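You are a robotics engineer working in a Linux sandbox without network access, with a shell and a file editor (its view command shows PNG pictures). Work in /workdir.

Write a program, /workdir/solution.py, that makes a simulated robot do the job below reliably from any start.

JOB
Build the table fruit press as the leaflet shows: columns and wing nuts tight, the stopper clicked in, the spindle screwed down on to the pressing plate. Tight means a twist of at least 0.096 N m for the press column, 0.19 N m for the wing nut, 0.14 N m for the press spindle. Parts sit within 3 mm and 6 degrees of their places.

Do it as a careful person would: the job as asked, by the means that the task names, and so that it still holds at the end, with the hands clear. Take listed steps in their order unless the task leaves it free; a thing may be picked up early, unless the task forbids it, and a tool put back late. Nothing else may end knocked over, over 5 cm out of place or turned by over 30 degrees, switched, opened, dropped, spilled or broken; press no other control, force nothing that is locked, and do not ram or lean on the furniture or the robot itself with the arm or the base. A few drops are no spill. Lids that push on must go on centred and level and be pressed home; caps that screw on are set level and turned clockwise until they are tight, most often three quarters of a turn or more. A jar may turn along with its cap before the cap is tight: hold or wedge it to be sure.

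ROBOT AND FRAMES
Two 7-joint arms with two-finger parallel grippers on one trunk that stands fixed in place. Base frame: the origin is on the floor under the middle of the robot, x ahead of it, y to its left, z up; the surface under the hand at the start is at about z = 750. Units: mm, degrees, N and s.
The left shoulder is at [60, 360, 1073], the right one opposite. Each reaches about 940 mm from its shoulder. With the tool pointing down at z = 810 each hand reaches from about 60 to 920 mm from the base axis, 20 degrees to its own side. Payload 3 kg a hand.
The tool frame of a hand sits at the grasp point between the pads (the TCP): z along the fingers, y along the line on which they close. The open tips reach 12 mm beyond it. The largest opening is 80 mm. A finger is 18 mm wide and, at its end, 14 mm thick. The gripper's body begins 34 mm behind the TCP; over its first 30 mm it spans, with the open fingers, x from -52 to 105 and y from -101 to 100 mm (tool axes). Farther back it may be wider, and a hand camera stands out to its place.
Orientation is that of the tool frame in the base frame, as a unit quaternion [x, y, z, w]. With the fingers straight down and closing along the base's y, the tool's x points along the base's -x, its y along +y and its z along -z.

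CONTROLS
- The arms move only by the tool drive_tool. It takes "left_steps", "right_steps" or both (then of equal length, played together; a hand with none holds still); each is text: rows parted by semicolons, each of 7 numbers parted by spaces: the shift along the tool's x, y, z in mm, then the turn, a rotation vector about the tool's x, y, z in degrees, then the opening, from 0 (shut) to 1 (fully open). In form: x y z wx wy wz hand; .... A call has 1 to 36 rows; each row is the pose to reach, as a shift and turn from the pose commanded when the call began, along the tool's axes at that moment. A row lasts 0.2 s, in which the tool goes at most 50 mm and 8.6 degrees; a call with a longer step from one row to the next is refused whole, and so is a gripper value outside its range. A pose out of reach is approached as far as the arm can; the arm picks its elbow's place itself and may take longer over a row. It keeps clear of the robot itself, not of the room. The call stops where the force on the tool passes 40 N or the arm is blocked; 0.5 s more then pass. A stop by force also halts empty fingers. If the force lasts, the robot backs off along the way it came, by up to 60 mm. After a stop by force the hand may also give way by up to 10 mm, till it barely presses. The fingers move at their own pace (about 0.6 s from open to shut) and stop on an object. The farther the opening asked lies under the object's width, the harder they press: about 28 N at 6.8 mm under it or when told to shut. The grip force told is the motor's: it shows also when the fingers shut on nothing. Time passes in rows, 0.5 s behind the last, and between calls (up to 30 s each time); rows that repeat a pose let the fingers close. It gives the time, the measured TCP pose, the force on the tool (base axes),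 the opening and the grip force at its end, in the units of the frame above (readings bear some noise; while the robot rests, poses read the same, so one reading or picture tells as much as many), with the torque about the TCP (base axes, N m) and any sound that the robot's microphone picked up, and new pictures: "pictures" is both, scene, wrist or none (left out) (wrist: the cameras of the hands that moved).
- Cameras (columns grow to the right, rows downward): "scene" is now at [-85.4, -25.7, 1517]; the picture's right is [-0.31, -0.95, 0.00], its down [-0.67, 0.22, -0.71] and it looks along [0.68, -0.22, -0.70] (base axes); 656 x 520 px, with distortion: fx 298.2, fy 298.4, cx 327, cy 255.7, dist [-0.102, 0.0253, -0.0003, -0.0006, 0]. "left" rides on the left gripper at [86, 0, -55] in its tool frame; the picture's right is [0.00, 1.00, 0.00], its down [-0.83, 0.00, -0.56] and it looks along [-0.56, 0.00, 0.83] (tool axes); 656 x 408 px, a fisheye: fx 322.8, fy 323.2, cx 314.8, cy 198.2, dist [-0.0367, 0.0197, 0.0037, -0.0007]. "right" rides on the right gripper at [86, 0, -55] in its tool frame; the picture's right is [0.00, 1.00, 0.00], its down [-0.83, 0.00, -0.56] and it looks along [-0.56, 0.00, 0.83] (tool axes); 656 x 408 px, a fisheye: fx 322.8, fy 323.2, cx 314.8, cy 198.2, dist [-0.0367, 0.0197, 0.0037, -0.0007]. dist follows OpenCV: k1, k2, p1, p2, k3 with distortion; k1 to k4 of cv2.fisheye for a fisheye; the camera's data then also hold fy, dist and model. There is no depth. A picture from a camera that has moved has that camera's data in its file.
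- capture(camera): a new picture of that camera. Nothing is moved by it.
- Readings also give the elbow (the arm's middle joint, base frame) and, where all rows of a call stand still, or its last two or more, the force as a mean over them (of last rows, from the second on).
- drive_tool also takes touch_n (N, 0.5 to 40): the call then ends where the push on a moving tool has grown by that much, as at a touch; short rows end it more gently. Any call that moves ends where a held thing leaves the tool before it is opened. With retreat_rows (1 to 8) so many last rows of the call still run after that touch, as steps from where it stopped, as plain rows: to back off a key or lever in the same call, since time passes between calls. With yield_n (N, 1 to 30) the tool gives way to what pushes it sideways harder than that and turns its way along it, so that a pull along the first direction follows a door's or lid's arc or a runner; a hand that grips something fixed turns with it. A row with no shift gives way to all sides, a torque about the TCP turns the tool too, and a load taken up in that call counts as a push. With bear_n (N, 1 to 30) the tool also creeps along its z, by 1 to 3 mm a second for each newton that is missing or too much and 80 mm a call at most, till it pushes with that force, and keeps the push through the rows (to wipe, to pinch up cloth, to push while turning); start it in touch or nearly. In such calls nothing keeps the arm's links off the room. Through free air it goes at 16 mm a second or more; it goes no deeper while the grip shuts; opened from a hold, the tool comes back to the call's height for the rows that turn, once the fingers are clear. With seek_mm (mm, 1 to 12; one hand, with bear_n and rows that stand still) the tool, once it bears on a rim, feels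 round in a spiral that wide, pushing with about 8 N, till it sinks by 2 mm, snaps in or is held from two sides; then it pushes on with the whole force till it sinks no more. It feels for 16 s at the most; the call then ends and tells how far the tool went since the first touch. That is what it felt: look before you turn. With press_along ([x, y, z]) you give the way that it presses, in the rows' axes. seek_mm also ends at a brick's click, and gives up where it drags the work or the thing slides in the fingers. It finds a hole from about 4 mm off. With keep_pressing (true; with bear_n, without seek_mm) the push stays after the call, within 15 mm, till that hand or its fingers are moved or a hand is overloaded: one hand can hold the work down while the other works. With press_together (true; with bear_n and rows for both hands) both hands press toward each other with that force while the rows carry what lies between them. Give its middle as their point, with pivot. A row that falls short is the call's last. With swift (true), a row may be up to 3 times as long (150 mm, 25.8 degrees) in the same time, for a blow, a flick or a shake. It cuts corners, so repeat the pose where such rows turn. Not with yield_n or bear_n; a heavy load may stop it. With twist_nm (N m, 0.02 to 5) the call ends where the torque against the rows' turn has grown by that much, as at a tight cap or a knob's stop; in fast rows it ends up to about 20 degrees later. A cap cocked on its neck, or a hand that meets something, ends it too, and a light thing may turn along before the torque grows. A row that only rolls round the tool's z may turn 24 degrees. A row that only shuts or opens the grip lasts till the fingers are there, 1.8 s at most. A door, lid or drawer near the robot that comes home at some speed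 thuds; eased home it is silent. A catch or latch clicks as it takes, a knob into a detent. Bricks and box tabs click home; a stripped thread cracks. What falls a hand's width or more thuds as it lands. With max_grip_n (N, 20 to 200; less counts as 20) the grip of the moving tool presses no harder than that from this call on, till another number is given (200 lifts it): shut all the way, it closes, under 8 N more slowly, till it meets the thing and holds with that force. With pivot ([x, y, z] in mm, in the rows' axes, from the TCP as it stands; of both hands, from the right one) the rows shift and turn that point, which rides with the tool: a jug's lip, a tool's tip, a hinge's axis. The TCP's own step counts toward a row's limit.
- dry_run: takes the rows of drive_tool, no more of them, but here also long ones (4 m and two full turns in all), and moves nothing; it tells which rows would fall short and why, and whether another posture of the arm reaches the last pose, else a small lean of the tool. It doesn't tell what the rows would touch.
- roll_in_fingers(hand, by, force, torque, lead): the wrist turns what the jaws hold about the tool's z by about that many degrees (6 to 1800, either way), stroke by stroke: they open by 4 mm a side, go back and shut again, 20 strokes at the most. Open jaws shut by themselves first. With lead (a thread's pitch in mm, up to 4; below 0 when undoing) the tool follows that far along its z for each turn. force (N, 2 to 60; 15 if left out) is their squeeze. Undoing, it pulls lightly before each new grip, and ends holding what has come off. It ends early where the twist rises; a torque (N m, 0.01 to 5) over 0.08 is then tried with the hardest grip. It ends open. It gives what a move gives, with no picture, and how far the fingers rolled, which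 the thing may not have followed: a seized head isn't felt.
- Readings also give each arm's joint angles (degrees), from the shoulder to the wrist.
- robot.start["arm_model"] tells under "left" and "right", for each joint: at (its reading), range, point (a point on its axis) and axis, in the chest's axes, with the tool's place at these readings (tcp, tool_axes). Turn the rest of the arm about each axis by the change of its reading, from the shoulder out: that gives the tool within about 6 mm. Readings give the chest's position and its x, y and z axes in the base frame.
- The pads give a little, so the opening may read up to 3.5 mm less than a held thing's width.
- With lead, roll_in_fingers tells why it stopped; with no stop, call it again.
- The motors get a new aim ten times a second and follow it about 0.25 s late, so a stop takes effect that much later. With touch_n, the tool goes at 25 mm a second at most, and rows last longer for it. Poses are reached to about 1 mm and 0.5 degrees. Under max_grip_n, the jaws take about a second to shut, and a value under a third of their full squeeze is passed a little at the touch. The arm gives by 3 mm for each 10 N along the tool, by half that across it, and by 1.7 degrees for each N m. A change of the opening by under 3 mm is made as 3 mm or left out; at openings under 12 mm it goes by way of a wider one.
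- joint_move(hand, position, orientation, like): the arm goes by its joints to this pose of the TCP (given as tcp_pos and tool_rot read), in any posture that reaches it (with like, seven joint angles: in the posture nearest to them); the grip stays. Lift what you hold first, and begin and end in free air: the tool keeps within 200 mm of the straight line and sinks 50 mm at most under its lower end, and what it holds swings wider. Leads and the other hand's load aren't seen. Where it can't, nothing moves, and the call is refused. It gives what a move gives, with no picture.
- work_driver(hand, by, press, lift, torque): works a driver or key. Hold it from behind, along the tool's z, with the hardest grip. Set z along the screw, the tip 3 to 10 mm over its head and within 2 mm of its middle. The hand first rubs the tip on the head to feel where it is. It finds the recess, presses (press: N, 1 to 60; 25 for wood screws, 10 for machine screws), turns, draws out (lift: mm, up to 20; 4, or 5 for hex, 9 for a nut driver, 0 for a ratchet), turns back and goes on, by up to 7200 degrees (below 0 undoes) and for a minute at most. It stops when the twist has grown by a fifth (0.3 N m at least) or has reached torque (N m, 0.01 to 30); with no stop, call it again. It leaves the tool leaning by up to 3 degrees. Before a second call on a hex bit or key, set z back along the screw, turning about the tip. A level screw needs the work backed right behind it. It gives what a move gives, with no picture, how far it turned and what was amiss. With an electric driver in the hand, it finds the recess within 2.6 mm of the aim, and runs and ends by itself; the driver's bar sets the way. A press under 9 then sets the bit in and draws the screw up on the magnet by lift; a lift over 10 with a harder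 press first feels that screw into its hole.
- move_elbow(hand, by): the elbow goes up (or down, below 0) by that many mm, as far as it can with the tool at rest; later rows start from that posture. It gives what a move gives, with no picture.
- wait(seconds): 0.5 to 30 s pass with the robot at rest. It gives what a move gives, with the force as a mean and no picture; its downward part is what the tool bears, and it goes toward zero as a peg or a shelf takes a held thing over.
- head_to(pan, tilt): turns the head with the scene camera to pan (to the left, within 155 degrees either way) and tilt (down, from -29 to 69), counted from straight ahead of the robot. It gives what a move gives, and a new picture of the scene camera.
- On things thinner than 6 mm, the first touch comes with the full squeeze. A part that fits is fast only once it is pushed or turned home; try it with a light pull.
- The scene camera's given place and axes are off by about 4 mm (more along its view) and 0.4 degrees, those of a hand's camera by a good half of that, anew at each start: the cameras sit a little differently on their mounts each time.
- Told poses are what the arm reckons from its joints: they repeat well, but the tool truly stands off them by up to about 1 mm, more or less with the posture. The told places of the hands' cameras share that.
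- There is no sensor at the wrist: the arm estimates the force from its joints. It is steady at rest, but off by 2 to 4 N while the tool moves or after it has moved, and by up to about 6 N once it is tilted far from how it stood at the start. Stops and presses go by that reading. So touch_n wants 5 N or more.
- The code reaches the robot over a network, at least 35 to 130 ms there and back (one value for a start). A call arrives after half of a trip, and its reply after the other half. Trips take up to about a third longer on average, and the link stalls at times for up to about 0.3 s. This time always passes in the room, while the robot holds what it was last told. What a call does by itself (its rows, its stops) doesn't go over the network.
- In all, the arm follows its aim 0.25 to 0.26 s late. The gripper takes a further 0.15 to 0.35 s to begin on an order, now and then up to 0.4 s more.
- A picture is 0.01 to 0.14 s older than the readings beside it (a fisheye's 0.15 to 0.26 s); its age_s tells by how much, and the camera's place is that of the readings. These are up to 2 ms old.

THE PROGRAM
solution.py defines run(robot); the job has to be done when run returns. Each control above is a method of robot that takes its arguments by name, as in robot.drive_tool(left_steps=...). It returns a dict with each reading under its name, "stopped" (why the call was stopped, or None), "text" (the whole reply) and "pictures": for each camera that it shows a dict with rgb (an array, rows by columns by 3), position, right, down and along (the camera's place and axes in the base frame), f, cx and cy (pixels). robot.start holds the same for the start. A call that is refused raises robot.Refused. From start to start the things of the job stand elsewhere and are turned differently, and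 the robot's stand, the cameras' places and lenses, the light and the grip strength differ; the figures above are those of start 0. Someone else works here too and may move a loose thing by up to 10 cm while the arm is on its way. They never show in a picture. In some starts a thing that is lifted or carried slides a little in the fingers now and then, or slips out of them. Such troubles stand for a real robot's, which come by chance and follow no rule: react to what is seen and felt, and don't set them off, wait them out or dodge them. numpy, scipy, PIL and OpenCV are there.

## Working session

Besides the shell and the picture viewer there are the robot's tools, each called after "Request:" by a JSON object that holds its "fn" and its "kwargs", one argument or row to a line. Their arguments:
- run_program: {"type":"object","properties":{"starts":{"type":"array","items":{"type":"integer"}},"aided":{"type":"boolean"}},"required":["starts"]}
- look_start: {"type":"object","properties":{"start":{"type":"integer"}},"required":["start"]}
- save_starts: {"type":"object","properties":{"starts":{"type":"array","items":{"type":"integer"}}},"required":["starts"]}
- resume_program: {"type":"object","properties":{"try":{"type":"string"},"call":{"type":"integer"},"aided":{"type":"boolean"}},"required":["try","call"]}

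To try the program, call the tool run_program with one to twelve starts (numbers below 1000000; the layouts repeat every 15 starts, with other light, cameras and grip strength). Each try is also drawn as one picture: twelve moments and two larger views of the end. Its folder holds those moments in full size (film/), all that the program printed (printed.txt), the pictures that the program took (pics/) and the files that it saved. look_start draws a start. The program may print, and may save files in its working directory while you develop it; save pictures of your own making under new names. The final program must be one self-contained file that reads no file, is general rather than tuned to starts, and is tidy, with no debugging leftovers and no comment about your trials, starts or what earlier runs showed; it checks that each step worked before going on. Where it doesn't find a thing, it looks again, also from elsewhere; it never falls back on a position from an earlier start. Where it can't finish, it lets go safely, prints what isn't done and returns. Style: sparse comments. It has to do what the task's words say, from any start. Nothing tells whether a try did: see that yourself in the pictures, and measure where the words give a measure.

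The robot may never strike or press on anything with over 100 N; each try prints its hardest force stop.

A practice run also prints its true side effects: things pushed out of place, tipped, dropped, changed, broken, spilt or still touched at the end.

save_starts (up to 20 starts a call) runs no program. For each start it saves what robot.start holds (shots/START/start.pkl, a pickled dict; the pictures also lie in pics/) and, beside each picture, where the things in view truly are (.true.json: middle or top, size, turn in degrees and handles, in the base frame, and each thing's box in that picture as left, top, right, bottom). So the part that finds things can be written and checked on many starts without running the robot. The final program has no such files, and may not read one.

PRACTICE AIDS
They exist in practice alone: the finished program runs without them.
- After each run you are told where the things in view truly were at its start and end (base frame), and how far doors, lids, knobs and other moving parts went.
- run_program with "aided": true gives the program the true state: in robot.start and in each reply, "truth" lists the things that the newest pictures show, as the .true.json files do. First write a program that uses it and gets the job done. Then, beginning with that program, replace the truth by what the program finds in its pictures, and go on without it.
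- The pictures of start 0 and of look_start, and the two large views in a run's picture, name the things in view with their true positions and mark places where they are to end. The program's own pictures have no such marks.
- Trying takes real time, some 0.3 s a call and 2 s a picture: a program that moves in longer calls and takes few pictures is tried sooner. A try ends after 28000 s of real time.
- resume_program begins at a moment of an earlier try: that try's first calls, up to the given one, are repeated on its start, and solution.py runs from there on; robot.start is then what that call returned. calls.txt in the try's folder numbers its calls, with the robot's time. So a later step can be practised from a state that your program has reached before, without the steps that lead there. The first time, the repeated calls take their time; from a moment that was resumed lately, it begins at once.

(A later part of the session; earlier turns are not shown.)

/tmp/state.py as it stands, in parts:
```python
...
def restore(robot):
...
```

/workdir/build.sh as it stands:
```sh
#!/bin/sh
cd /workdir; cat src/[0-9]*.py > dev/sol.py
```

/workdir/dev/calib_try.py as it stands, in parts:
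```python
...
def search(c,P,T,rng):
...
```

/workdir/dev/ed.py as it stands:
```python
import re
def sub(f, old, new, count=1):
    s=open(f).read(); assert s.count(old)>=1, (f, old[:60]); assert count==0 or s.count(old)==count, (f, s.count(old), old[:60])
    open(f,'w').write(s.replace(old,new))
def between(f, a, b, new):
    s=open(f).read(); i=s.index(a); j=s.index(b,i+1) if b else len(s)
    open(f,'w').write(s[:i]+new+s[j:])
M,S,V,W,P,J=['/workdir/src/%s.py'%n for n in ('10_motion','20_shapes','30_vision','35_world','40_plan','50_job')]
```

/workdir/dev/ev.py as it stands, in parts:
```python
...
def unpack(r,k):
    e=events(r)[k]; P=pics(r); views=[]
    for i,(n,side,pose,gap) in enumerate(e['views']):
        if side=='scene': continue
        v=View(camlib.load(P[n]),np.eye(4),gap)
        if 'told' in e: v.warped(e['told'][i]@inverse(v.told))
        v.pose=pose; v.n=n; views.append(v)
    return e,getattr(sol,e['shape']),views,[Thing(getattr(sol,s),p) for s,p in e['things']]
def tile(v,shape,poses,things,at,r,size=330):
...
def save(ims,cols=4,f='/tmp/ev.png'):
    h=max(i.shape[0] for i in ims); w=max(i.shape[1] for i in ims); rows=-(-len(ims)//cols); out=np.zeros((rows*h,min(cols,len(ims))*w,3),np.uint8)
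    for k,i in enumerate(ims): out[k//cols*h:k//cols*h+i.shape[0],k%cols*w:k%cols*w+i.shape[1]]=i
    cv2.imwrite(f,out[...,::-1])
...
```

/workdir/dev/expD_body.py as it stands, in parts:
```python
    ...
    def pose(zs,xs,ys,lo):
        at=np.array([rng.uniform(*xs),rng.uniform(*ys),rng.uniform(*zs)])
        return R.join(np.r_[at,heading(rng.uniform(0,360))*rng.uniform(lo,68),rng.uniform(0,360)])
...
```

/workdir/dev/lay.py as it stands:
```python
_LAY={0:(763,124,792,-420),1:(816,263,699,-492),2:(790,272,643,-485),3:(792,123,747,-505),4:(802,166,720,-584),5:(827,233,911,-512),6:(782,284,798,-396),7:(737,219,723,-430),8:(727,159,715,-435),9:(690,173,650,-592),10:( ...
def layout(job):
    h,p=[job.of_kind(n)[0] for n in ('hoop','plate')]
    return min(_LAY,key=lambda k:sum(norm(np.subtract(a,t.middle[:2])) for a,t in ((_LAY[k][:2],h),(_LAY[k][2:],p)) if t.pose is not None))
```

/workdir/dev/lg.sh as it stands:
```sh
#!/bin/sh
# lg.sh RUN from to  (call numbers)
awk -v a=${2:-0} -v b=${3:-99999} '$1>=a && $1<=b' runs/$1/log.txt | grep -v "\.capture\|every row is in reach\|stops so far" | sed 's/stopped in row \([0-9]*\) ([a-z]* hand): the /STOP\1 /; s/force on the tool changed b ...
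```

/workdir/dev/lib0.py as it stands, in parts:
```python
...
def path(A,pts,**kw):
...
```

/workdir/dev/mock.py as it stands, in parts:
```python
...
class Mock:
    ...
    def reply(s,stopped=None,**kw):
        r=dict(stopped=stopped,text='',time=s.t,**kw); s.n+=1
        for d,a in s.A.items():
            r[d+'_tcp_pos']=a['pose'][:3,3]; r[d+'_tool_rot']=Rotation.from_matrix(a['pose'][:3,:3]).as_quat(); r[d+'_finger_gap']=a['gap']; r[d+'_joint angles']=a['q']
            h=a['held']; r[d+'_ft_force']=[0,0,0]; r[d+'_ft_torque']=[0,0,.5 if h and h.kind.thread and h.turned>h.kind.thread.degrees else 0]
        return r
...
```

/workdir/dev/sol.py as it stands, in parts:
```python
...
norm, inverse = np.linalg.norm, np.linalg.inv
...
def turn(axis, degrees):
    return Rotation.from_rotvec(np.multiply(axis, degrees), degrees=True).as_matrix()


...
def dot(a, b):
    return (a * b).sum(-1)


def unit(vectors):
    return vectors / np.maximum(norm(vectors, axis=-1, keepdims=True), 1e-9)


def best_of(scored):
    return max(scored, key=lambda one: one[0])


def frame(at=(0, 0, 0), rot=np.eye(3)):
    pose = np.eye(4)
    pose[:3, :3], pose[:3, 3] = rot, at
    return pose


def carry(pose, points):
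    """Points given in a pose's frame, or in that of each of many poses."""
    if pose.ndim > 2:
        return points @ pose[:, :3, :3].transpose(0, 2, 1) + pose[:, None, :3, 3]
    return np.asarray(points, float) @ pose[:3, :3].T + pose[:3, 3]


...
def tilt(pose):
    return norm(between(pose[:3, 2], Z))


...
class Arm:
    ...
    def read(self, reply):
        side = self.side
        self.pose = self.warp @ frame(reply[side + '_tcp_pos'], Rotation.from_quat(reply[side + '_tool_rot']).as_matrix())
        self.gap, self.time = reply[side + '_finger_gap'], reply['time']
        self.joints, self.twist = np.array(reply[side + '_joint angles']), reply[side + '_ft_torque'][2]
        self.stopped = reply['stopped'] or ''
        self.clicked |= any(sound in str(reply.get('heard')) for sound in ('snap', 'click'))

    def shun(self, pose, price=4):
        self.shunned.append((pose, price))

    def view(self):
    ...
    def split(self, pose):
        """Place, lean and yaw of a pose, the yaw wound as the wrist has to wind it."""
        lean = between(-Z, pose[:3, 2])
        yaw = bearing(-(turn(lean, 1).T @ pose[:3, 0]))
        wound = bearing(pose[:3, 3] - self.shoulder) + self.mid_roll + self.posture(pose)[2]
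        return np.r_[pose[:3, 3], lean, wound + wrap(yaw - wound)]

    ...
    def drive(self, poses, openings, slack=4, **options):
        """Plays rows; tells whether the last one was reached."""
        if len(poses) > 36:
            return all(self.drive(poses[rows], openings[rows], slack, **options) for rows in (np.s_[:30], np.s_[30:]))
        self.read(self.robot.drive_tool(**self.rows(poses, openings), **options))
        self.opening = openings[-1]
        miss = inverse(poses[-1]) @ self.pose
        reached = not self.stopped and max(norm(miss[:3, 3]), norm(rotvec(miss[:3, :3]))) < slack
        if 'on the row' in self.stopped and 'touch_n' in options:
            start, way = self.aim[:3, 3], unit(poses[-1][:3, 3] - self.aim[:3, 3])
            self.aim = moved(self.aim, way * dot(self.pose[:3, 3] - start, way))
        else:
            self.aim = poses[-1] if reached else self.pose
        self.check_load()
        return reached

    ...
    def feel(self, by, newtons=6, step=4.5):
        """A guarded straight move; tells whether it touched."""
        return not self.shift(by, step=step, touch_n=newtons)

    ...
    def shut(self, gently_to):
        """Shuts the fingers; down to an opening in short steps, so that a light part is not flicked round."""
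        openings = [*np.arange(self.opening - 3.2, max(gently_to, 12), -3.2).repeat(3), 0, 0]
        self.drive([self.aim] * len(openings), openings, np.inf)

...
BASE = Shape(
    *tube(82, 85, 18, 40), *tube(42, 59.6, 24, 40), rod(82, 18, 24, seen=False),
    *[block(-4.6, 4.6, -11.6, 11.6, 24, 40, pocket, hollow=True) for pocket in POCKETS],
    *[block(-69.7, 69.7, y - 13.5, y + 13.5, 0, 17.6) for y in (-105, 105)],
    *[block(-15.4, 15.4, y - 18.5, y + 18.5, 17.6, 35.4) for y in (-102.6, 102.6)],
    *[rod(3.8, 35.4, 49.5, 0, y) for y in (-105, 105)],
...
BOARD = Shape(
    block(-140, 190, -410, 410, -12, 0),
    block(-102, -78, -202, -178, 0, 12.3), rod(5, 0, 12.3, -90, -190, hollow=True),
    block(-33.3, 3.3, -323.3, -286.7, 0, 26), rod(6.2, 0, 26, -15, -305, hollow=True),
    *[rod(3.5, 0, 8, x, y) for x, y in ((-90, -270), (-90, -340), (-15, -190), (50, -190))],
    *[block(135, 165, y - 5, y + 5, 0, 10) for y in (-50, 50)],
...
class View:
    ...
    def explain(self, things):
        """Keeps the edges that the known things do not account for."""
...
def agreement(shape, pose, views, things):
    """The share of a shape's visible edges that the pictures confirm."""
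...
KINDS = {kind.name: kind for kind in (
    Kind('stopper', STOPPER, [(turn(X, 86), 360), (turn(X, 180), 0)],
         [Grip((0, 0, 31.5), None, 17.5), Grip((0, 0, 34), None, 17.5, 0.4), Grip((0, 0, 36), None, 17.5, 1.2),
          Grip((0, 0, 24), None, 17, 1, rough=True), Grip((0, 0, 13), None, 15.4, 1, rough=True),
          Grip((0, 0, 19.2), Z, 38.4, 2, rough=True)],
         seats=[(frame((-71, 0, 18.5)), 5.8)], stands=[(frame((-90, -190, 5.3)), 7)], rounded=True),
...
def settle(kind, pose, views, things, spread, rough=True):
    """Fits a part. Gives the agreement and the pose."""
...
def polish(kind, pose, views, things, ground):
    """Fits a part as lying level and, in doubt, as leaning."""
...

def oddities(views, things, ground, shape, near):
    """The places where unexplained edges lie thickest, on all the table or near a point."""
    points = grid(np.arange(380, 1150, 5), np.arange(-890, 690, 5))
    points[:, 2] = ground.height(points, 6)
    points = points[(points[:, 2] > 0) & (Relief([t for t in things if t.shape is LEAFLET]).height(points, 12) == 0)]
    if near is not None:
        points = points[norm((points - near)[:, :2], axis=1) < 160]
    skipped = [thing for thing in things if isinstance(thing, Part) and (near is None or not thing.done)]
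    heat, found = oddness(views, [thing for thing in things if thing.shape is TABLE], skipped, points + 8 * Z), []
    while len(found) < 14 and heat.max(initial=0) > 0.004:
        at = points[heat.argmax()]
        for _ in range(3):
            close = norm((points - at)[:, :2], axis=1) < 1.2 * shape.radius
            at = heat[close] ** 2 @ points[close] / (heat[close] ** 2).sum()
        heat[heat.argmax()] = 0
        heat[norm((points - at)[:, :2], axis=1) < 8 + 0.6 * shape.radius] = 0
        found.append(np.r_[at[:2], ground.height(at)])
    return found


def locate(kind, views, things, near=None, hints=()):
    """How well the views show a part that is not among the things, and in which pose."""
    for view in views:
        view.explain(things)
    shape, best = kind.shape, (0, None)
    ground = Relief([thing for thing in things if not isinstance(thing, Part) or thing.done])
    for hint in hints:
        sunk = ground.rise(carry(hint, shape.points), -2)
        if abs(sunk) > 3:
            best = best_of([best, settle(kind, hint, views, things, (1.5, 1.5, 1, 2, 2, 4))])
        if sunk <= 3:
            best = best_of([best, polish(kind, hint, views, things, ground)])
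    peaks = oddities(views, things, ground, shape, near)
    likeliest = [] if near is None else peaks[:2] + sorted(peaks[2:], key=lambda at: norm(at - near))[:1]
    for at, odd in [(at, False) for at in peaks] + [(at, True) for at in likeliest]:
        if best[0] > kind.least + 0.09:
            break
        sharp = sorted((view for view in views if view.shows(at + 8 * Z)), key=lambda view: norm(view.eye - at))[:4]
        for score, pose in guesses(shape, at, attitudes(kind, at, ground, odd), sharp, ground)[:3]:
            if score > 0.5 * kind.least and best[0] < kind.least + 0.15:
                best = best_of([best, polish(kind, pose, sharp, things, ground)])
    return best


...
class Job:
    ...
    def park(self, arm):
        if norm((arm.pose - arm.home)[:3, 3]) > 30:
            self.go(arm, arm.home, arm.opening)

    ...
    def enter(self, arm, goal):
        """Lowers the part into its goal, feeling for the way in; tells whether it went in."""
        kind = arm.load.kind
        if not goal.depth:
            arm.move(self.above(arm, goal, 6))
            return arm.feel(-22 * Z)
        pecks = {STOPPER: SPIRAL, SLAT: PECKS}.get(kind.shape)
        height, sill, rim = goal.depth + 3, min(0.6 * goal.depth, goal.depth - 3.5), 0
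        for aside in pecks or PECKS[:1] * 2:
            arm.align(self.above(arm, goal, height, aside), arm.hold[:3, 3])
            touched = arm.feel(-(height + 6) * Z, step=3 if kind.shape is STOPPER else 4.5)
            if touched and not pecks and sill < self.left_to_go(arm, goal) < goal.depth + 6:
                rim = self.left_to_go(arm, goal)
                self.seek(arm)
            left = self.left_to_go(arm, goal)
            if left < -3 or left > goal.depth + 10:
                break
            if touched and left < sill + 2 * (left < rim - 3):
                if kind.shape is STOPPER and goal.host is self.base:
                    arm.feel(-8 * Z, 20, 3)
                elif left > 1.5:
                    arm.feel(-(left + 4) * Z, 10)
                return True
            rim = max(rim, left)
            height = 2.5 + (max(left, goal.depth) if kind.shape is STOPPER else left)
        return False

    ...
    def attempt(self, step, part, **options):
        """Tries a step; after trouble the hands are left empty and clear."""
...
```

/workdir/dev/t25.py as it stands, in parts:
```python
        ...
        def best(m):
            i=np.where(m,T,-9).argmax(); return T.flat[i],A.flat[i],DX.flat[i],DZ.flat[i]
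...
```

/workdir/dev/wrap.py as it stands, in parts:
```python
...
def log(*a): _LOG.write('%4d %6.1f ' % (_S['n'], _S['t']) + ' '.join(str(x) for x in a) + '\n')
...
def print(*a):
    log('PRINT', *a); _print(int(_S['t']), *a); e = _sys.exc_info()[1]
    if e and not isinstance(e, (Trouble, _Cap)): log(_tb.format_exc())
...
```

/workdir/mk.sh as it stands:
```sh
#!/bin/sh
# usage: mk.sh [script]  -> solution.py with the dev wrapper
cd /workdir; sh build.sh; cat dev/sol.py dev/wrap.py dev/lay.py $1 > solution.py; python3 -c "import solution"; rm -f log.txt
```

```bash
cd /workdir; W=170 sh dev/lg.sh 033_start405 636 661; cd dev; python3 ev.py 033_start405 129:75:2 130:75 131:75:2 132:75 133:75:2; sed -n '/^SPINDLE/,/^[A-Z]* = Shape/p' ../src/20_shapes.py;  sed -n '/^BOARD/,/^[A-Z]* = Shape/p' ../src/20_shapes.py
```

```text
 636 888.3 EV125 fit:pick SPINDLE 0.00 [615.3 -512.4 763.4] t1.0 y-148 d[0.4 1.1 0 ] r[0.2 1 1.6] 
 636 888.3 still True
 637 889.2 .r pick/lower_round n1 [617.2 -512.6 862.8] L1 Y32 g31.9 F [-1 1 2] T0.00 q [0, 23, -15, 120, 9, 37, -53] 
 638 891.0 .r lower_round/feel n6 [616.8 -512.6 838.4] L1 Y32 g31.9 F [0 0 1] T-0.01 q [0, 26, -14, 120, 10, 34, -54] 
 639 892.4 .r pick/shut n2 [616.7 -512.7 838.1] L1 Y32 g20.0 F [0 0 1] T-0.05 q [0, 26, -14, 120, 10, 34, -54] 
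 640 893.3 .r transfer/pick n2 [616.9 -512.6 861.7] L1 Y32 g20.2 F [0 0 -1] T-0.06 q [0, 23, -14, 120, 9, 37, -53] 
 640 893.3 > put
 642 894.0 .r travel/go n16 [616.8 -512.5 873.3] L1 Y32 g0.0 F [0 1 1] T-0.07 q [0, 22, -15, 120, 9, 38, -53] STOP1 held thing left the tool; the commanded pose is now th
 642 894.0 PRINT spindle: it left the fingers
 643 895.4 .r free_hand/fingers n2 [616.7 -512.6 873.3] L1 Y32 g14.0 F [-1 1 0] T0.00 q [0, 22, -15, 120, 9, 38, -53] 
 644 896.7 .r free_hand/back_off n4 [617.4 -512.7 908.5] L1 Y32 g14.0 F [0 0 0] T-0.01 q [0, 18, -16, 120, 7, 42, -51] 
 644 896.7 > advance spindle
 644 896.7 > make_ready spindle
 644 896.7 > find spindle
 646 898.9 .r travel/go n5 [593.1 -525.7 912.5] L0 Y30 g79.9 F [0 0 0] T-0.06 q [0, 15, -17, 125, 6, 40, -51] 
 649 901.3 .r travel/go n8 [635.7 -531.5 912.5] L0 Y135 g79.9 F [-1 2 2] T-0.01 q [-15, 20, 0, 115, 0, 43, -152] 
 650 901.3 EV126 close_in SPINDLE 0.49 [614.7 -513.2 765.2] t0.6 y-149 
 650 901.3 > plan spindle
 651 901.3 LEG right c0.1 [615.4 -513.4 840.2] L1 Y31 -> seat[628.6 -209.1 972.3] L0 Y60 grip[0 0 75] w19.5 short0
 651 901.3 > pick spindle
 653 904.8 .r travel/go n10 [615.3 -513.3 875.4] L1 Y31 g31.6 F [0 1 1] T0.08 q [0, 22, -15, 121, 9, 38, -53] 
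 654 904.8 EV127 fit:pick SPINDLE 0.00 [614.6 -513.2 765.2] t0.6 y-149 d[-0.1 -0.1 0 ] r[0 0 -0] 
 654 904.8 still True
 655 905.7 .r pick/lower_round n1 [615.3 -513.5 864 ] L1 Y31 g31.6 F [0 1 2] T0.07 q [0, 23, -15, 121, 10, 37, -53] 
 656 907.5 .r lower_round/feel n6 [615.5 -513.3 840.5] L1 Y31 g31.6 F [-1 0 1] T0.01 q [0, 26, -14, 120, 11, 34, -54] 
 657 908.9 .r pick/shut n2 [615.4 -513.2 840.5] L1 Y31 g19.3 F [-1 0 1] T-0.01 q [0, 26, -14, 120, 11, 34, -54] 
 658 909.8 .r transfer/pick n2 [615.4 -513.8 863.5] L1 Y31 g19.3 F [0 0 -1] T-0.20 q [0, 23, -15, 121, 10, 37, -53] 
 658 909.8 > put
 660 911.2 .r travel/go n16 [615.7 -513.7 1000 ] L1 Y31 g0.0 F [-1 1 0] T0.07 q [1, 9, -17, 117, 3, 54, -49] STOP4 held thing left the tool; the commanded pose is now the
 660 911.2 PRINT spindle: it left the fingers
 661 912.4 .r free_hand/fingers n2 [615.6 -513.7 1000.6] L1 Y31 g14.0 F [-1 1 0] T0.03 q [1, 9, -17, 117, 3, 54, -49] 
SPINDLE = Shape(lathe((0, -1), (2, -0.6), (3.7, 0.6), (4.6, 2.4), (4.85, 4), (4.85, 62.6)), rod(2.5, -1, 2, seen=False),
                rod(5.2, 2, 62.6, seen=False), rod(9.8, 62.6, 79), rod(4.85, -41.5, 41.5, rot=turn(Y, 90), z=71.7))

FINGER = Shape(block(-9, 9, 0, 14, -7, 12, seen=False),
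BOARD = Shape(
    block(-140, 190, -410, 410, -12, 0),
    block(-102, -78, -202, -178, 0, 12.3), rod(5, 0, 12.3, -90, -190, hollow=True),
    block(-33.3, 3.3, -323.3, -286.7, 0, 26), rod(6.2, 0, 26, -15, -305, hollow=True),
    *[rod(3.5, 0, 8, x, y) for x, y in ((-90, -270), (-90, -340), (-15, -190), (50, -190))],
    *[block(135, 165, y - 5, y + 5, 0, 10) for y in (-50, 50)],
    *[block(x - 6, x + 6, y - 14.7, y + 14.7, 0, 8.7) for x in (-77, 77) for y in (-105, 105)],
    *[block(-49.5, 49.5, y - 6, y + 6, 0, 8.7) for y in (-127, 127)],
    block(-89.6, -10.4, 170, 390, 0, 17.5),
    *[block(-4.8, 4.8, -12, 12, 0, 13.5, slot, hollow=True) for slot in SLOTS])
LABEL = Shape(block(-133, -111, -55, 55, 0, 0.3))
```

View /tmp/ev.png

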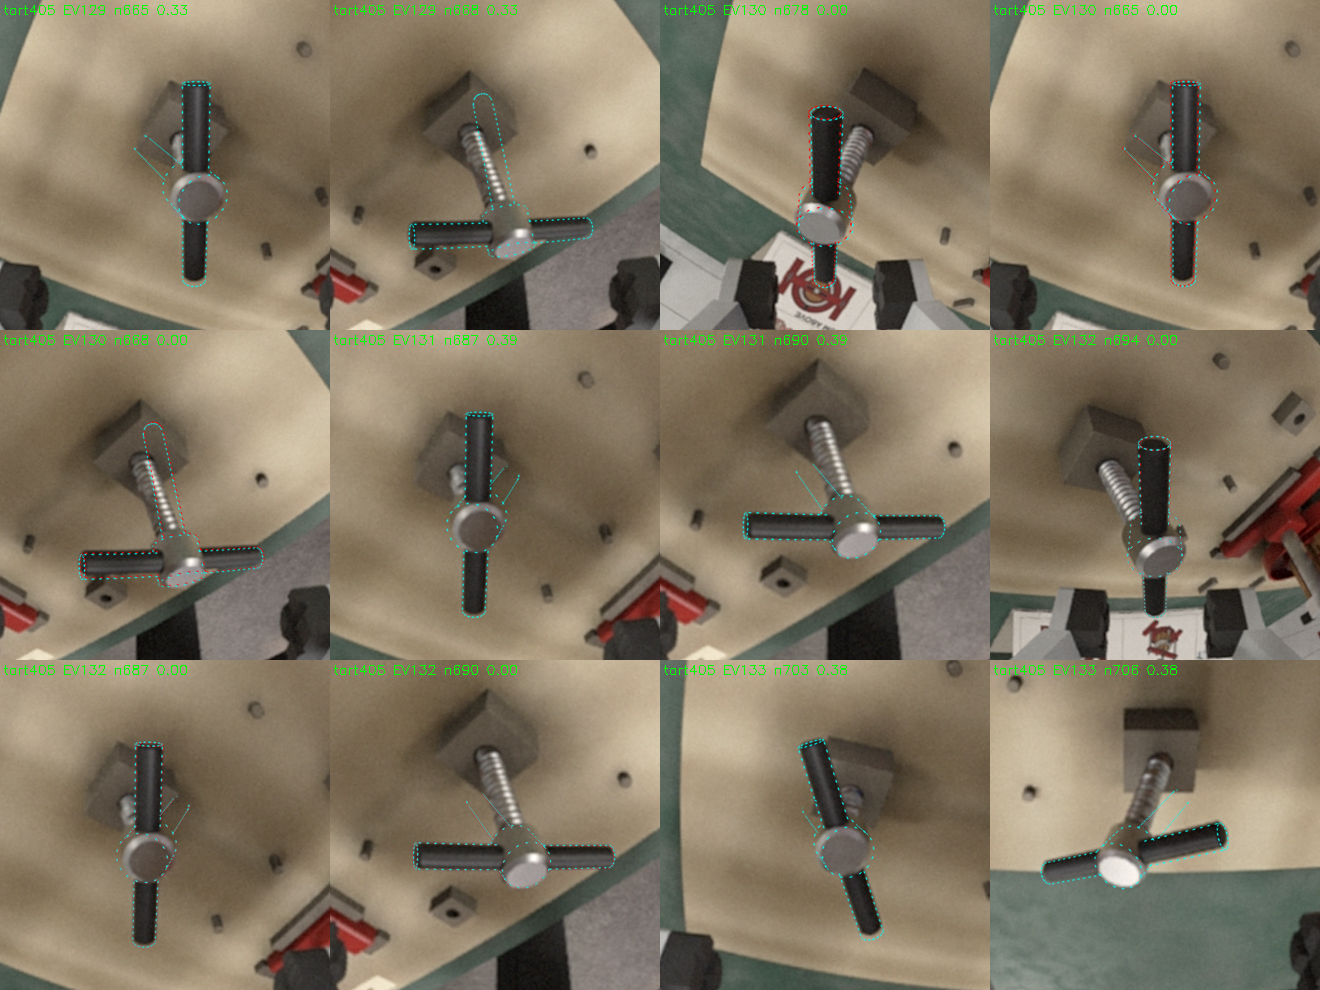

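```bash
cd /workdir; grep -n "N; \|40 N\|passed" runs/033_start504/log.txt runs/033_start507/log.txt | cut -c1-230 | head; W=190 sh dev/lg.sh 033_start504 $(grep "PRINT spindle" runs/033_start504/log.txt | awk '{print $1-22, $1+2}') | grep -v "> \|real"
```

```text
runs/033_start504/log.txt:1091: 683  988.8   .r pick/shut n2 [ 616.6 -465.3  838.6] L1 Y35 g19.6 F [-0.  0.  0.] T-0.07 q [-15, 24, 4, 123, -2, 33, -44] stopped in row 1 (right hand): the force on the tool passed its limit at 40 N
runs/033_start507/log.txt:488: 324  515.3   .l enter/feel n5 [680.3 395.4 764.8] L16 Y0 g29.8 F [ 1. -1. -3.] T-0.08 q [-3, 39, 0, 119, 6, 5, -9] stopped in row 4 (left hand): the force on the tool passed its limit at 40 N (the re
 662 961.1 EV125 fit:pick SPINDLE 0.00 [753 -471.5 766.4] t86.1 y0 d[-0.1 0 0 ] r[0 0 -0] 
 662 961.1 still True
 663 962.1 .r pick/lower_round n1 [751.8 -530.1 798.2] L33 Y89 g23.2 F [0 0 1] T0.01 q [-34, 59, 20, 71, 15, 64, -119] 
 664 963.9 .r lower_round/feel n6 [752.7 -516.9 778.2] L34 Y89 g23.2 F [0 0 -0] T-0.01 q [-33, 61, 20, 72, 15, 61, -119] 
 665 965.1 .r lower_round/feel n3 [752.6 -517.1 776.7] L34 Y89 g23.2 F [0 0 0] T0.03 q [-33, 61, 20, 71, 15, 61, -119] STOP3 touch
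 666 965.9 .r pick/lower_round n1 [752.7 -517 776.8] L34 Y89 g23.2 F [0 0 -0] T0.03 q [-33, 61, 20, 71, 15, 61, -119] 
 667 968.9 .r pick/shut n11 [752.7 -517.1 776.9] L33 Y89 g11.0 F [0 0 -0] T0.04 q [-33, 61, 20, 71, 15, 61, -119] 
 668 969.9 .r transfer/pick n2 [752 -517.5 800.6] L34 Y89 g10.8 F [0 0 -1] T-0.06 q [-34, 58, 20, 73, 15, 62, -118] 
 670 974.7 .r travel/go n20 [616.9 -471.2 844.4] L53 Y-67 g11.0 F [0 -1 -2] T-0.08 q [-22, 44, 0, 90, 33, 88, 29] 
 671 974.7 EV126 see_load SPINDLE 0.09 [614.2 -464.5 798.2] t0.1 y-150 d[0 0 0] r[0 0 -0] 
 671 974.7 EV127 fit:see_load BOARD 0.00 [627.4 -158 761 ] t0.0 y0 d[-1.2 1.5 0 ] r[0 0 0.2] 
 672 975.7 .r enter/align n1 [617.2 -469.8 836.3] L53 Y-67 g11.0 F [0 -1 -1] T-0.16 q [-22, 44, 0, 90, 34, 87, 29] 
 673 977.8 .r enter/feel n8 [616.8 -469.9 813.6] L53 Y-67 g11.0 F [-1 0 1] T0.01 q [-22, 47, 0, 89, 34, 86, 28] STOP8 touch
 674 978.9 .r enter/feel n2 [616.8 -469.9 813.6] L53 Y-67 g11.0 F [-1 1 1] T0.00 q [-22, 47, 0, 89, 34, 86, 28] STOP2 touch
 674 978.9 < enter True left 4.4
 675 980.3 .r let_go/fingers n2 [616.8 -469.9 813.6] L53 Y-67 g23.9 F [-1 0 1] T-0.01 q [-22, 47, 0, 89, 34, 86, 28] 
 676 981.7 .r let_go/back_off n4 [627.6 -495.5 834.5] L53 Y-67 g23.9 F [0 1 -0] T-0.07 q [-24, 48, 0, 84, 33, 91, 29] 
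 679 985.0 .r travel/go n12 [613.7 -463.3 872.6] L0 Y30 g32.0 F [0 0 0] T-0.10 q [-14, 19, 4, 124, -1, 36, -39] 
 680 985.0 EV128 fit:pick SPINDLE 0.00 [615.7 -463.3 763 ] t0.9 y-145 d[1.5 -0.2 0 ] r[0.8 0.4 4.2] 
 680 985.0 still True
 681 986.0 .r pick/lower_round n1 [616.5 -463.8 861.7] L1 Y35 g32.0 F [0 1 0] T-0.11 q [-15, 21, 4, 123, -2, 35, -44] 
 682 987.8 .r lower_round/feel n6 [616.6 -465.5 838.5] L1 Y35 g32.0 F [1 1 0] T-0.01 q [-15, 24, 4, 123, -2, 33, -44] 
 683 988.8 .r pick/shut n2 [616.6 -465.3 838.6] L1 Y35 g19.6 F [0 0 0] T-0.07 q [-15, 24, 4, 123, -2, 33, -44] STOP1 force on the tool passed its limit at 40 N (the readings are from after t
 684 989.9 .r pick/fingers n2 [616.5 -465.3 838.6] L1 Y35 g31.7 F [0 0 -0] T-0.06 q [-15, 24, 4, 123, -2, 33, -44] 
 684 989.9 PRINT spindle: the fingers did not shut on it
 685 990.8 .r free_hand/fingers n2 [616.6 -465.3 838.6] L1 Y35 g31.7 F [0 0 -0] T-0.06 q [-15, 24, 4, 123, -2, 33, -44] 
 686 992.3 .r free_hand/back_off n4 [616.5 -465.3 873.9] L1 Y35 g31.7 F [1 0 -0] T0.00 q [-15, 20, 5, 123, -1, 37, -44] 
```

```bash
cd /workdir; W=170 sh dev/lg.sh 033_start507 $(grep "PRINT column" runs/033_start507/log.txt | awk '{print $1-52, $1+22}') | grep -v "> \|real\|fingers n2" | sed 's/ q \[[^]]*\]//'
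```

```text
 143 209.7 .r rehearse/unwind n4 [630 -165.1 1080 ] L0 Y-9 g25.3 F [0 -1 -0] T-0.06 
 144 213.2 .r rehearse/unwind n1 [722.7 -359.6 1080.8] L0 Y0 g25.3 F [2 2 0] T0.04 
 147 215.9 .r travel/go n10 [681 -248.7 894.1] L0 Y75 g28.5 F [0 1 0] T-0.03 
 148 215.9 EV28 fit:pick COLUMN 0.00 [680.8 -249.8 761.5] t0.4 y0 d[0.2 -0.4 0 ] r[-0.4 0 -0.1] 
 148 215.9 still True
 149 216.9 .r pick/lower_round n1 [681.5 -248.8 882.5] L0 Y75 g28.5 F [0 0 1] T0.28 
 150 218.7 .r lower_round/feel n6 [681.4 -248.6 858.9] L0 Y75 g28.5 F [0 0 1] T0.20 
 151 220.1 .r pick/shut n2 [681.4 -248.6 858.8] L0 Y75 g15.4 F [0 0 1] T0.23 
 152 221.0 .r transfer/pick n2 [681 -249.1 883.2] L0 Y75 g15.4 F [1 1 -2] T-0.08 
 154 225.3 .r travel/go n18 [629.1 45.4 943.6] L0 Y76 g15.0 F [1 1 -2] T0.14 
 155 225.3 EV29 see_load COLUMN 0.09 [629.3 45 846.3] t0.2 y76 d[0 0 0] r[0 0 -0] 
 155 225.3 EV30 fit:see_load BASE 0.00 [631 -60.6 761.5] t0.0 y0 d[1 -0.5 0 ] r[0 0 0] 
 156 226.3 .r transfer/put n1 [631 45.3 943.5] L0 Y75 g15.0 F [0 0 -2] T0.14 
 157 227.6 .r transfer/put n4 [631.1 45.2 918.4] L0 Y75 g15.0 F [0 0 -1] T0.36 
 158 227.6 EV31 see_load COLUMN 0.09 [631.3 44.8 821.1] t0.2 y75 d[0 0 -0] r[0 0 -0] 
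 158 227.6 EV32 fit:see_load BASE 0.00 [631.1 -60.4 761.5] t0.0 y0 d[1.1 -0.3 0 ] r[0 0 0] 
 159 228.6 .r enter/align n1 [631.3 45.5 911.2] L0 Y75 g15.0 F [1 0 -1] T0.22 
 160 229.4 .r enter/align n1 [630.1 44.4 912 ] L0 Y75 g15.0 F [1 0 -2] T0.00 
 161 230.9 .r enter/feel n5 [630 45.5 900.7] L1 Y75 g15.0 F [1 0 -0] T0.18 STOP5 touch
 162 231.9 .r enter/feel n2 [630.1 45.5 900.6] L0 Y75 g15.0 F [-1 0 9] T0.17 
 162 231.9 < enter True left 1.8
 163 233.7 .r screw/stroke n6 [630.3 44.5 900 ] L0 Y-55 g15.0 F [-4 -2 9] T0.19 
 165 238.7 .r screw/wind_back n12 [631.2 44.2 894.2] L0 Y216 g25.0 F [-2 0 3] T0.09 
 166 242.8 .r screw/stroke n15 [629.8 45.3 893.3] L0 Y-55 g15.4 F [-3 1 5] T0.15 
 168 247.4 .r screw/wind_back n12 [630.5 44.3 894.1] L0 Y216 g25.6 F [1 0 3] T0.10 
 169 251.4 .r screw/stroke n15 [630 44.9 893 ] L0 Y-54 g15.4 F [-4 1 5] T0.18 
 171 256.2 .r screw/wind_back n12 [630.6 44.7 893.8] L0 Y216 g25.3 F [0 1 4] T0.06 
 172 262.1 .r screw/stroke n21 [629.9 45.1 892.7] L0 Y-47 g15.4 F [-1 0 5] T0.16 
 173 263.3 .r screw/stroke n3 [630 45.2 892.7] L0 Y-54 g15.4 F [-3 0 5] T0.02 
 175 268.1 .r screw/wind_back n12 [630.4 45.2 894 ] L0 Y216 g25.3 F [-3 0 7] T0.01 
 176 275.7 .r screw/stroke n21 [629.7 45.2 892.8] L0 Y-47 g15.4 F [-4 -1 6] T0.06 
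 177 276.8 .r screw/stroke n3 [629.8 45.2 892.8] L0 Y-54 g15.4 F [-4 0 6] T0.08 
 179 281.6 .r screw/wind_back n12 [630.3 45.1 893.6] L0 Y216 g25.6 F [-4 -1 9] T0.04 
 180 287.7 .r screw/stroke n21 [630.4 44.9 892.8] L0 Y-47 g15.4 F [-3 -1 7] T0.03 
 181 288.9 .r screw/stroke n3 [630.4 44.9 892.8] L0 Y-54 g15.4 F [-4 0 7] T0.06 
 183 293.6 .r screw/wind_back n12 [630.2 45.2 893.7] L0 Y216 g25.3 F [-4 -1 6] T0.08 
 184 299.2 .r screw/stroke n21 [630.3 45.1 892.7] L0 Y-47 g15.4 F [-3 0 6] T0.12 
 185 300.4 .r screw/stroke n3 [630.4 45.1 892.7] L0 Y-55 g15.4 F [-3 -1 8] T0.11 
 187 305.1 .r screw/wind_back n12 [630.5 45 893.8] L0 Y216 g25.3 F [-4 -2 7] T0.03 
 188 311.8 .r screw/stroke n21 [630.5 44.8 892.8] L0 Y-48 g15.4 F [-4 -1 7] T0.13 
 189 313.0 .r screw/stroke n3 [630.4 44.8 892.7] L0 Y-54 g15.4 F [-2 1 6] T0.16 
 191 317.8 .r screw/wind_back n12 [630.5 44.9 893.6] L0 Y216 g25.3 F [0 2 7] T0.11 
 192 322.9 .r screw/stroke n21 [630.3 45.1 892.6] L0 Y-47 g15.4 F [-3 1 5] T0.10 
 193 324.1 .r screw/stroke n3 [630.4 45.1 892.6] L0 Y-54 g15.4 F [-3 0 4] T0.15 
 195 327.1 .r screw/back_off n4 [631.2 44 924.4] L0 Y-55 g25.3 F [1 0 -1] T-0.10 
 195 327.1 PRINT column: it does not get tight
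 197 329.4 .r free_hand/back_off n4 [631.2 43.9 959 ] L0 Y-54 g25.3 F [0 0 -0] T-0.01 
 198 329.4 EV33 inspect COLUMN 0.39 [630.4 44.6 801.4] t0.0 y-55 d[-0.3 -0.1 3.9] r[0 0 -0.2] 
 198 329.4 < confirm True 
 200 331.3 .r travel/go n5 [630.3 44.6 920.5] L0 Y-55 g25.3 F [0 0 -1] T0.17 
 201 332.8 .r screw_on/feel n5 [630.5 44.7 898.1] L0 Y-55 g25.3 F [1 0 -0] T0.11 
 202 335.8 .r screw/wind_back n12 [630.9 44.4 898.8] L0 Y216 g25.3 F [0 0 -0] T0.06 
 203 340.4 .r screw/stroke n15 [630.5 44.8 897.4] L0 Y-55 g15.0 F [1 0 -2] T0.06 
 205 344.5 .r screw/wind_back n12 [630.4 44.3 897.3] L0 Y216 g25.0 F [0 1 0] T0.14 
 206 348.5 .r screw/stroke n15 [631.1 44.2 896.4] L0 Y-55 g15.4 F [-2 1 0] T0.16 
 208 352.7 .r screw/wind_back n12 [630.4 44 897.2] L0 Y216 g25.3 F [0 1 -1] T-0.05 
 209 354.8 .r screw/stroke n21 [630.1 44.8 897.1] L0 Y192 g15.0 F [1 1 -1] T0.11 STOP6 twist
 210 356.0 .r screw/stroke n3 [629.9 44.8 897.1] L0 Y185 g15.4 F [0 1 -1] T0.27 
 212 361.1 .r screw/stroke n19 [630.6 44.8 897.1] L0 Y94 g15.4 F [0 0 -0] T0.06 STOP11 twist
 213 362.2 .r screw/stroke n3 [630.6 44.7 897.1] L0 Y87 g15.0 F [-1 0 -1] T0.11 
 215 365.2 .r screw/stroke n12 [630.5 44.6 897.1] L0 Y72 g15.0 F [-1 -2 0] T0.24 STOP6 twist
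 216 366.4 .r screw/stroke n3 [630.5 44.6 897.1] L0 Y65 g15.4 F [-1 0 -0] T0.18 
```

```bash
cd /workdir; grep -h "TEXT" runs/0[23]*/log.txt | cut -c13-200 | sed 's/[0-9.-]\+/N/g' | sort | uniq -c | sort -rn | head; grep -ho "stopped in.*" runs/0[23]*/log.txt | sed 's/[0-9.-]\+/N/g; s/left\|right/S/g' | cut -c1-110 | sort | uniq -c | sort -rn | head -14; W=190 sh dev/lg.sh 033_start507 316 332 | grep -v "real"| sed 's/ q \[[^]]*\]//'
```

```text
      8   TEXT the right tool went since the first touch: [N, N, N]
    964 stopped in row N (S hand): the force on the tool changed by as much as was asked; the commanded pose now l  
    384 stopped in row N (S hand): the force on the tool changed by as much as was asked; the commanded pose now li  
    167 stopped in row N (S hand): the torque grew by the amount asked; the commanded pose is now the measured one  
    137 stopped in row N (S hand): the torque grew by the amount asked; the commanded pose is now the measured on  
     30 stopped in row N (S hand): it sank and bears again, or is held from two sides; the commanded pose is now t  
     17 stopped in row N (S hand): the force on the tool changed by as much as was asked; the commanded pose now l sna
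     15 stopped in row N (S hand): the held thing S the tool; the commanded pose is now the measured one  
     10 stopped in row N (S hand): the held thing S the tool; the commanded pose is now the measured one thud 
      7 stopped in row N (S hand): the force on the tool passed its limit at N N (the readings are from after the  
      1 stopped in row N (S hand): the force on the tool passed its limit at N N (the readings are from after the snap
      1 stopped in row N (S hand): the force on the tool passed its limit at N N (the readings are from after the   
      1 stopped in row N (S hand): the force on the tool passed its limit at N N (the readings are from after th  
      1 stopped in row N (S hand): it sank and bears again, or is held from two sides; the commanded pose is now th  
 316 504.3 .l pick/lower_round n1 [780.9 18.7 809.6] L16 Y-90 g41.9 F [0 1 0] T-0.12 
 317 506.1 .l lower_round/feel n6 [780.5 12.9 786.5] L16 Y-90 g41.9 F [0 0 -1] T-0.10 
 318 507.5 .l pick/shut n2 [780.5 13 786.4] L16 Y-90 g29.8 F [0 0 -0] T-0.11 
 319 508.4 .l transfer/pick n2 [780.3 12.7 810.1] L15 Y-90 g29.8 F [0 1 -4] T-0.28 
 319 508.4 > put
 321 513.1 .l travel/go n20 [680 395 774.8] L15 Y0 g29.8 F [0 -1 -3] T-0.01 
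 322 513.1 EV49 see_load BAR 0.09 [750.7 395.8 758.8] t0.3 y90 d[0 0 0] r[0 0 0] 
 322 513.1 > enter
 323 514.1 .l put/enter n1 [679.9 395 770.7] L15 Y0 g29.8 F [0 -1 -3] T0.05 
 324 515.3 .l enter/feel n5 [680.3 395.4 764.8] L16 Y0 g29.8 F [1 -1 -3] T-0.08 STOP4 force on the tool passed its limit at 40 N (the readings are from after the
 324 515.3 < enter True left 0.9
 325 516.7 .l let_go/fingers n2 [680.3 395.5 764.8] L16 Y0 g41.9 F [1 0 -0] T-0.10 
 326 518.0 .l let_go/back_off n4 [671.1 394.8 798 ] L16 Y0 g41.9 F [-1 1 -1] T-0.20 
 326 518.0 > advance slat
 326 518.0 > make_ready slat
 326 518.0 > plan slat
 327 518.0 LEG left c0.2 [550.2 266 846.5] L0 Y-90 -> seat[670.9 -89.4 866.5] L0 Y-126 grip[0 0 81] w8.4 short0
 327 518.0 > pick slat
 329 521.3 .l travel/go n12 [552.1 266.1 881.4] L0 Y-90 g20.8 F [0 -2 -2] T-0.13 
 330 521.3 EV50 fit:pick SLAT 0.00 [551.1 265.5 765.5] t0.5 y0 d[0.9 -0.5 0 ] r[-0.2 -0.4 -0.5] 
 330 521.3 still True
 331 522.2 .l pick/lower_round n1 [552.3 266 870.5] L0 Y-91 g20.8 F [1 -2 -1] T0.00 
 332 523.9 .l lower_round/feel n6 [552.5 265.2 846 ] L0 Y-91 g20.8 F [0 0 0] T-0.06 
```

```bash
cd /workdir; python3 - <<'E'
import sys; sys.path.insert(0,'dev')
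from ed import *
sub(M,"""        self.stopped = reply['stopped'] or ''
""","""        self.force, self.stopped = np.array(reply[side + '_ft_force']), reply['stopped'] or ''
""")
sub(M,"""        if 'on the row' in self.stopped""","""        held_back = not self.stopped and dot(self.force, unit((self.pose - poses[-1])[:3, 3])) > 5
        if 'on the row' in self.stopped""")
sub(M,"self.aim = poses[-1] if reached else self.pose","self.aim = poses[-1] if reached or held_back else self.pose")
sub(J,"return arm.feel(-22 * Z)","return arm.feel(-22 * Z, step=3)")
sub(W,"""def oddities(""","""def wedged(kind, pose, things):
    \"\"\"The poses in which a part, with its head where it is, points into a hole near its foot.\"\"\"
    head = carry(pose, kind.grips[0].point)
    mouths = [carry(thing.pose @ local, depth * Z) for thing in things
              for local, depth in {BASE: kind.seats, BOARD: kind.stands}.get(thing.shape, ())]
    leans = [between(pose[:3, 2], head - mouth) for mouth in mouths if norm(mouth - pose[:3, 3]) < 40]
    return [frame(head, turn(lean, 1)) @ frame(-head) @ pose for lean in leans if 3 < norm(lean) < 40]


def oddities(""")
sub(W,"""                best = best_of([best, polish(kind, pose, sharp, things, ground)])
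    return best""","""                best = best_of([best, polish(kind, pose, sharp, things, ground)])
    rivals = wedged(kind, best[1], things) if best[0] > 0 and near is not None else []
    return best_of([best] + [settle(kind, pose, views, things, (1.5, 1.5, 1.5, 2, 2, 3), False) for pose in rivals])""")
E
sh build.sh; cd dev; cat > /tmp/t.py <<'E'
import sys,time
sys.path.insert(0,'/workdir/dev')
from ev import *
np.set_printoptions(suppress=True,precision=1)
ims=[]
for k in (128,129,131,133,135,137,139,142,144,146):
    e,shape,views,things=unpack('033_start405',k); kind=KINDS['spindle']
    for v in views: v.explain(things)
    print(k,'%.2f %.2f'%(e['score'],agreement(shape,e['p1'],views,things)),end=' ')
    for p in wedged(kind,e['p1'],things):
        s,q=settle(kind,p,views,things,(1.5,1.5,1.5,2,2,3),False); print('%.2f -> %.2f'%(agreement(shape,p,views,things),s),q[:3,3],'t%.0f %.0f'%(tilt(p),tilt(q)),end='')
        if k in(129,131): ims+=[tile(v,shape,[(q,(0,255,255))],things,carry(q,shape.middle),60) for v in views[-2:]]
    print()
save(ims)
E
python3 /tmp/t.py
```

```text
128 0.30 0.27 0.36 -> 0.46 [ 616.3 -512.6  781.1] t16 16
129 0.33 0.22 0.28 -> 0.46 [ 616.4 -512.8  781.3] t16 16
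131 0.39 0.40 0.47 -> 0.51 [ 616.  -513.4  780.8] t16 15
133 0.38 0.28 0.35 -> 0.50 [ 616.7 -513.7  781. ] t16 16
135 0.37 0.38 0.43 -> 0.44 [ 617.6 -513.4  781.8] t16 17
137 0.39 0.41 0.46 -> 0.50 [ 617.9 -513.4  781.6] t16 17
139 0.31 0.31 0.42 -> 0.44 [ 615.9 -512.6  781.2] t15 15
142 0.39 0.34 0.41 -> 0.47 [ 617.2 -512.6  781.4] t15 16
144 0.38 0.38 0.44 -> 0.47 [ 617.9 -513.3  782.2] t16 17
146 0.40 0.24 0.26 -> 0.48 [ 618.  -512.8  781.9] t15 16
```

View /tmp/ev.png

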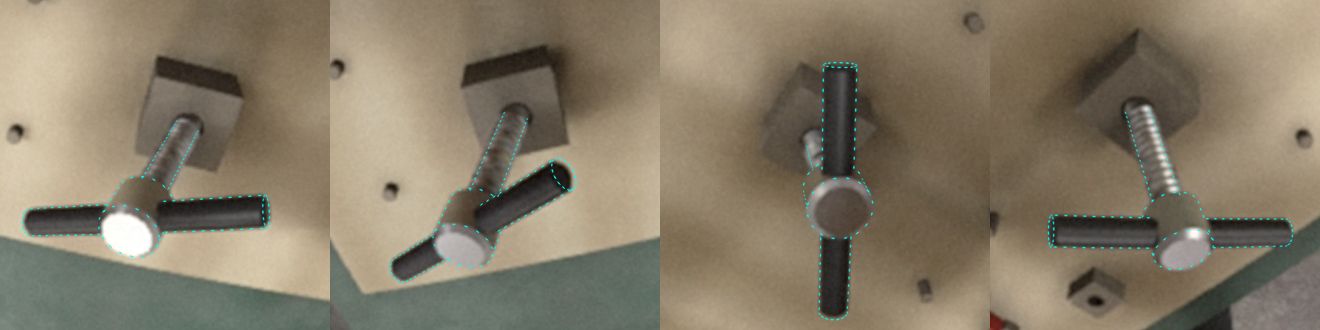

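```bash
cd /workdir; python3 - <<'E'
import sys; sys.path.insert(0,'dev')
from ed import *
sub(M,"""        self.shunned.append((pose, price))
""","""        again = sum(norm((pose - old)[:3, 3]) < 45 for old, _ in self.shunned)
        self.shunned.append((pose, price + 2 * again))
""")
E
cat > dev/t64.py <<'E'
import glob,re,collections,sys
N=collections.Counter()
for r in sys.argv[1:]:
  for f in sorted(glob.glob('/workdir/runs/%s_*/log.txt'%r)):
    L=open(f).read().split('\n'); leg=None
    for i,l in enumerate(L):
        if ' LEG ' in l: leg=l
        if '> pick' in l: name=l.split()[-1]; N[name]+=1
        if 'pick/shut' in l: shut=l
        if 'PRINT' in l and 'left the fingers' in l:
            p=next(x for x in L[i-1::-1] if '  .l ' in x or '  .r ' in x)
            pos=lambda s:[float(v) for v in re.search(r'\[([^\]]*)\]',s).group(1).split()]
            a,b=pos(shut),pos(p)
            print(f.split('/')[-2],name,'R' if ' R ' in leg else '-',p.split()[3:5],'d',[round(y-x) for x,y in zip(a,b)],re.search(r'L\d+',shut).group(0),re.search(r' g[\d.]+',shut).group(0),re.search(r'row \d+',p) and re.search(r'row \d+',p).group(0),'t+%.1f'%(float(p.split()[1])-float(shut.split()[1])),re.search(r'short\S+',leg).group(0))
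print(N)
E
python3 dev/t64.py 026 030 033
```

```text
026_start302 column - ['travel/go', 'n18'] d [-1, 5, 183] L0  g15.5 row 6 t+2.5 short0
026_start302 column - ['travel/go', 'n20'] d [39, 196, 119] L1  g15.2 row 9 t+3.4 short0
026_start303 stopper - ['travel/go', 'n18'] d [14, 158, 144] L33  g16.4 row 8 t+3.2 short4
026_start305 nut R ['transfer/pick', 'n2'] d [0, 0, 24] L20  g37.8 None t+1.5 short2
026_start305 nut R ['transfer/pick', 'n2'] d [0, 0, 24] L22  g33.3 row 2 t+1.2 short9
026_start307 nut R ['travel/go', 'n14'] d [37, -148, 9] L4  g37.9 row 14 t+4.7 short6
026_start309 spindle R ['travel/go', 'n20'] d [-1, 0, 135] L34  g11.2 row 3 t+2.3 short6
026_start313 slat - ['travel/go', 'n15'] d [0, 0, 181] L7  g8.5 row 5 t+2.4 short0
030_start400 slat - ['travel/go', 'n16'] d [-1, 0, 34] L7  g8.2 row 1 t+2.0 short0
030_start400 spindle - ['travel/go', 'n16'] d [0, 0, 34] L1  g20.0 row 1 t+1.8 short0
030_start403 slat - ['travel/go', 'n17'] d [0, 0, 136] L8  g8.2 row 3 t+2.4 short0
030_start408 slat - ['travel/go', 'n17'] d [2, -26, 125] L0  g8.3 row 5 t+2.7 short0
030_start408 bar - ['travel/go', 'n8'] d [0, -1, 81] L7  g30.1 row 3 t+2.0 short0
030_start425 spindle R ['travel/go', 'n27'] d [-83, -120, 138] L34  g11.0 row 18 t+5.0 short6
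033_start403 slat - ['travel/go', 'n16'] d [16, -85, 128] L15  g8.2 row 7 t+3.0 short0
033_start405 spindle - ['travel/go', 'n16'] d [0, 0, 35] L1  g20.0 row 1 t+1.6 short0
033_start405 spindle - ['travel/go', 'n16'] d [0, 0, 160] L1  g19.3 row 4 t+2.3 short0
033_start504 stopper - ['travel/go', 'n21'] d [28, 200, 169] L26  g16.4 row 12 t+4.1 short4
033_start507 slat - ['travel/go', 'n19'] d [48, -271, 178] L0  g8.3 row 12 t+4.2 short0
033_start507 spindle - ['travel/go', 'n16'] d [0, 0, 27] L1  g19.2 row 1 t+1.6 short0
033_start509 nut R ['travel/go', 'n14'] d [111, -84, 18] L0  g38.2 row 12 t+4.1 short2
033_start509 spindle R ['transfer/pick', 'n2'] d [0, -1, 24] L34  g10.8 row 2 t+1.2 short6
Counter({'slat': 353, 'spindle': 100, 'nut': 99, 'column': 76, 'stopper': 64, 'bar': 38, 'hoop': 33, 'plate': 32})
```

```bash
cd /workdir/dev; python3 mkres.py 033_start405 126 > /tmp/state.py; cat > /tmp/exp.py <<'E'
CAP=2000
def script(robot):
    j,part=restore(robot); part.seat=None; part.done=False
    for p in j.parts[:-1]: p.done=True
    for k in range(4):
        if not part.done: j.attempt(j.advance,part)
    print(part.done)
    for a in j.arms: j.park(a)
E
cd ..; sh mk.sh "/tmp/state.py /tmp/exp.py"; sed -n '660,664p' runs/033_start405/calls.txt
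```

```text
660 911.2 s drive_tool
661 912.4 s drive_tool
662 913.8 s drive_tool
663 913.9 s dry_run
664 915.6 s drive_tool
```

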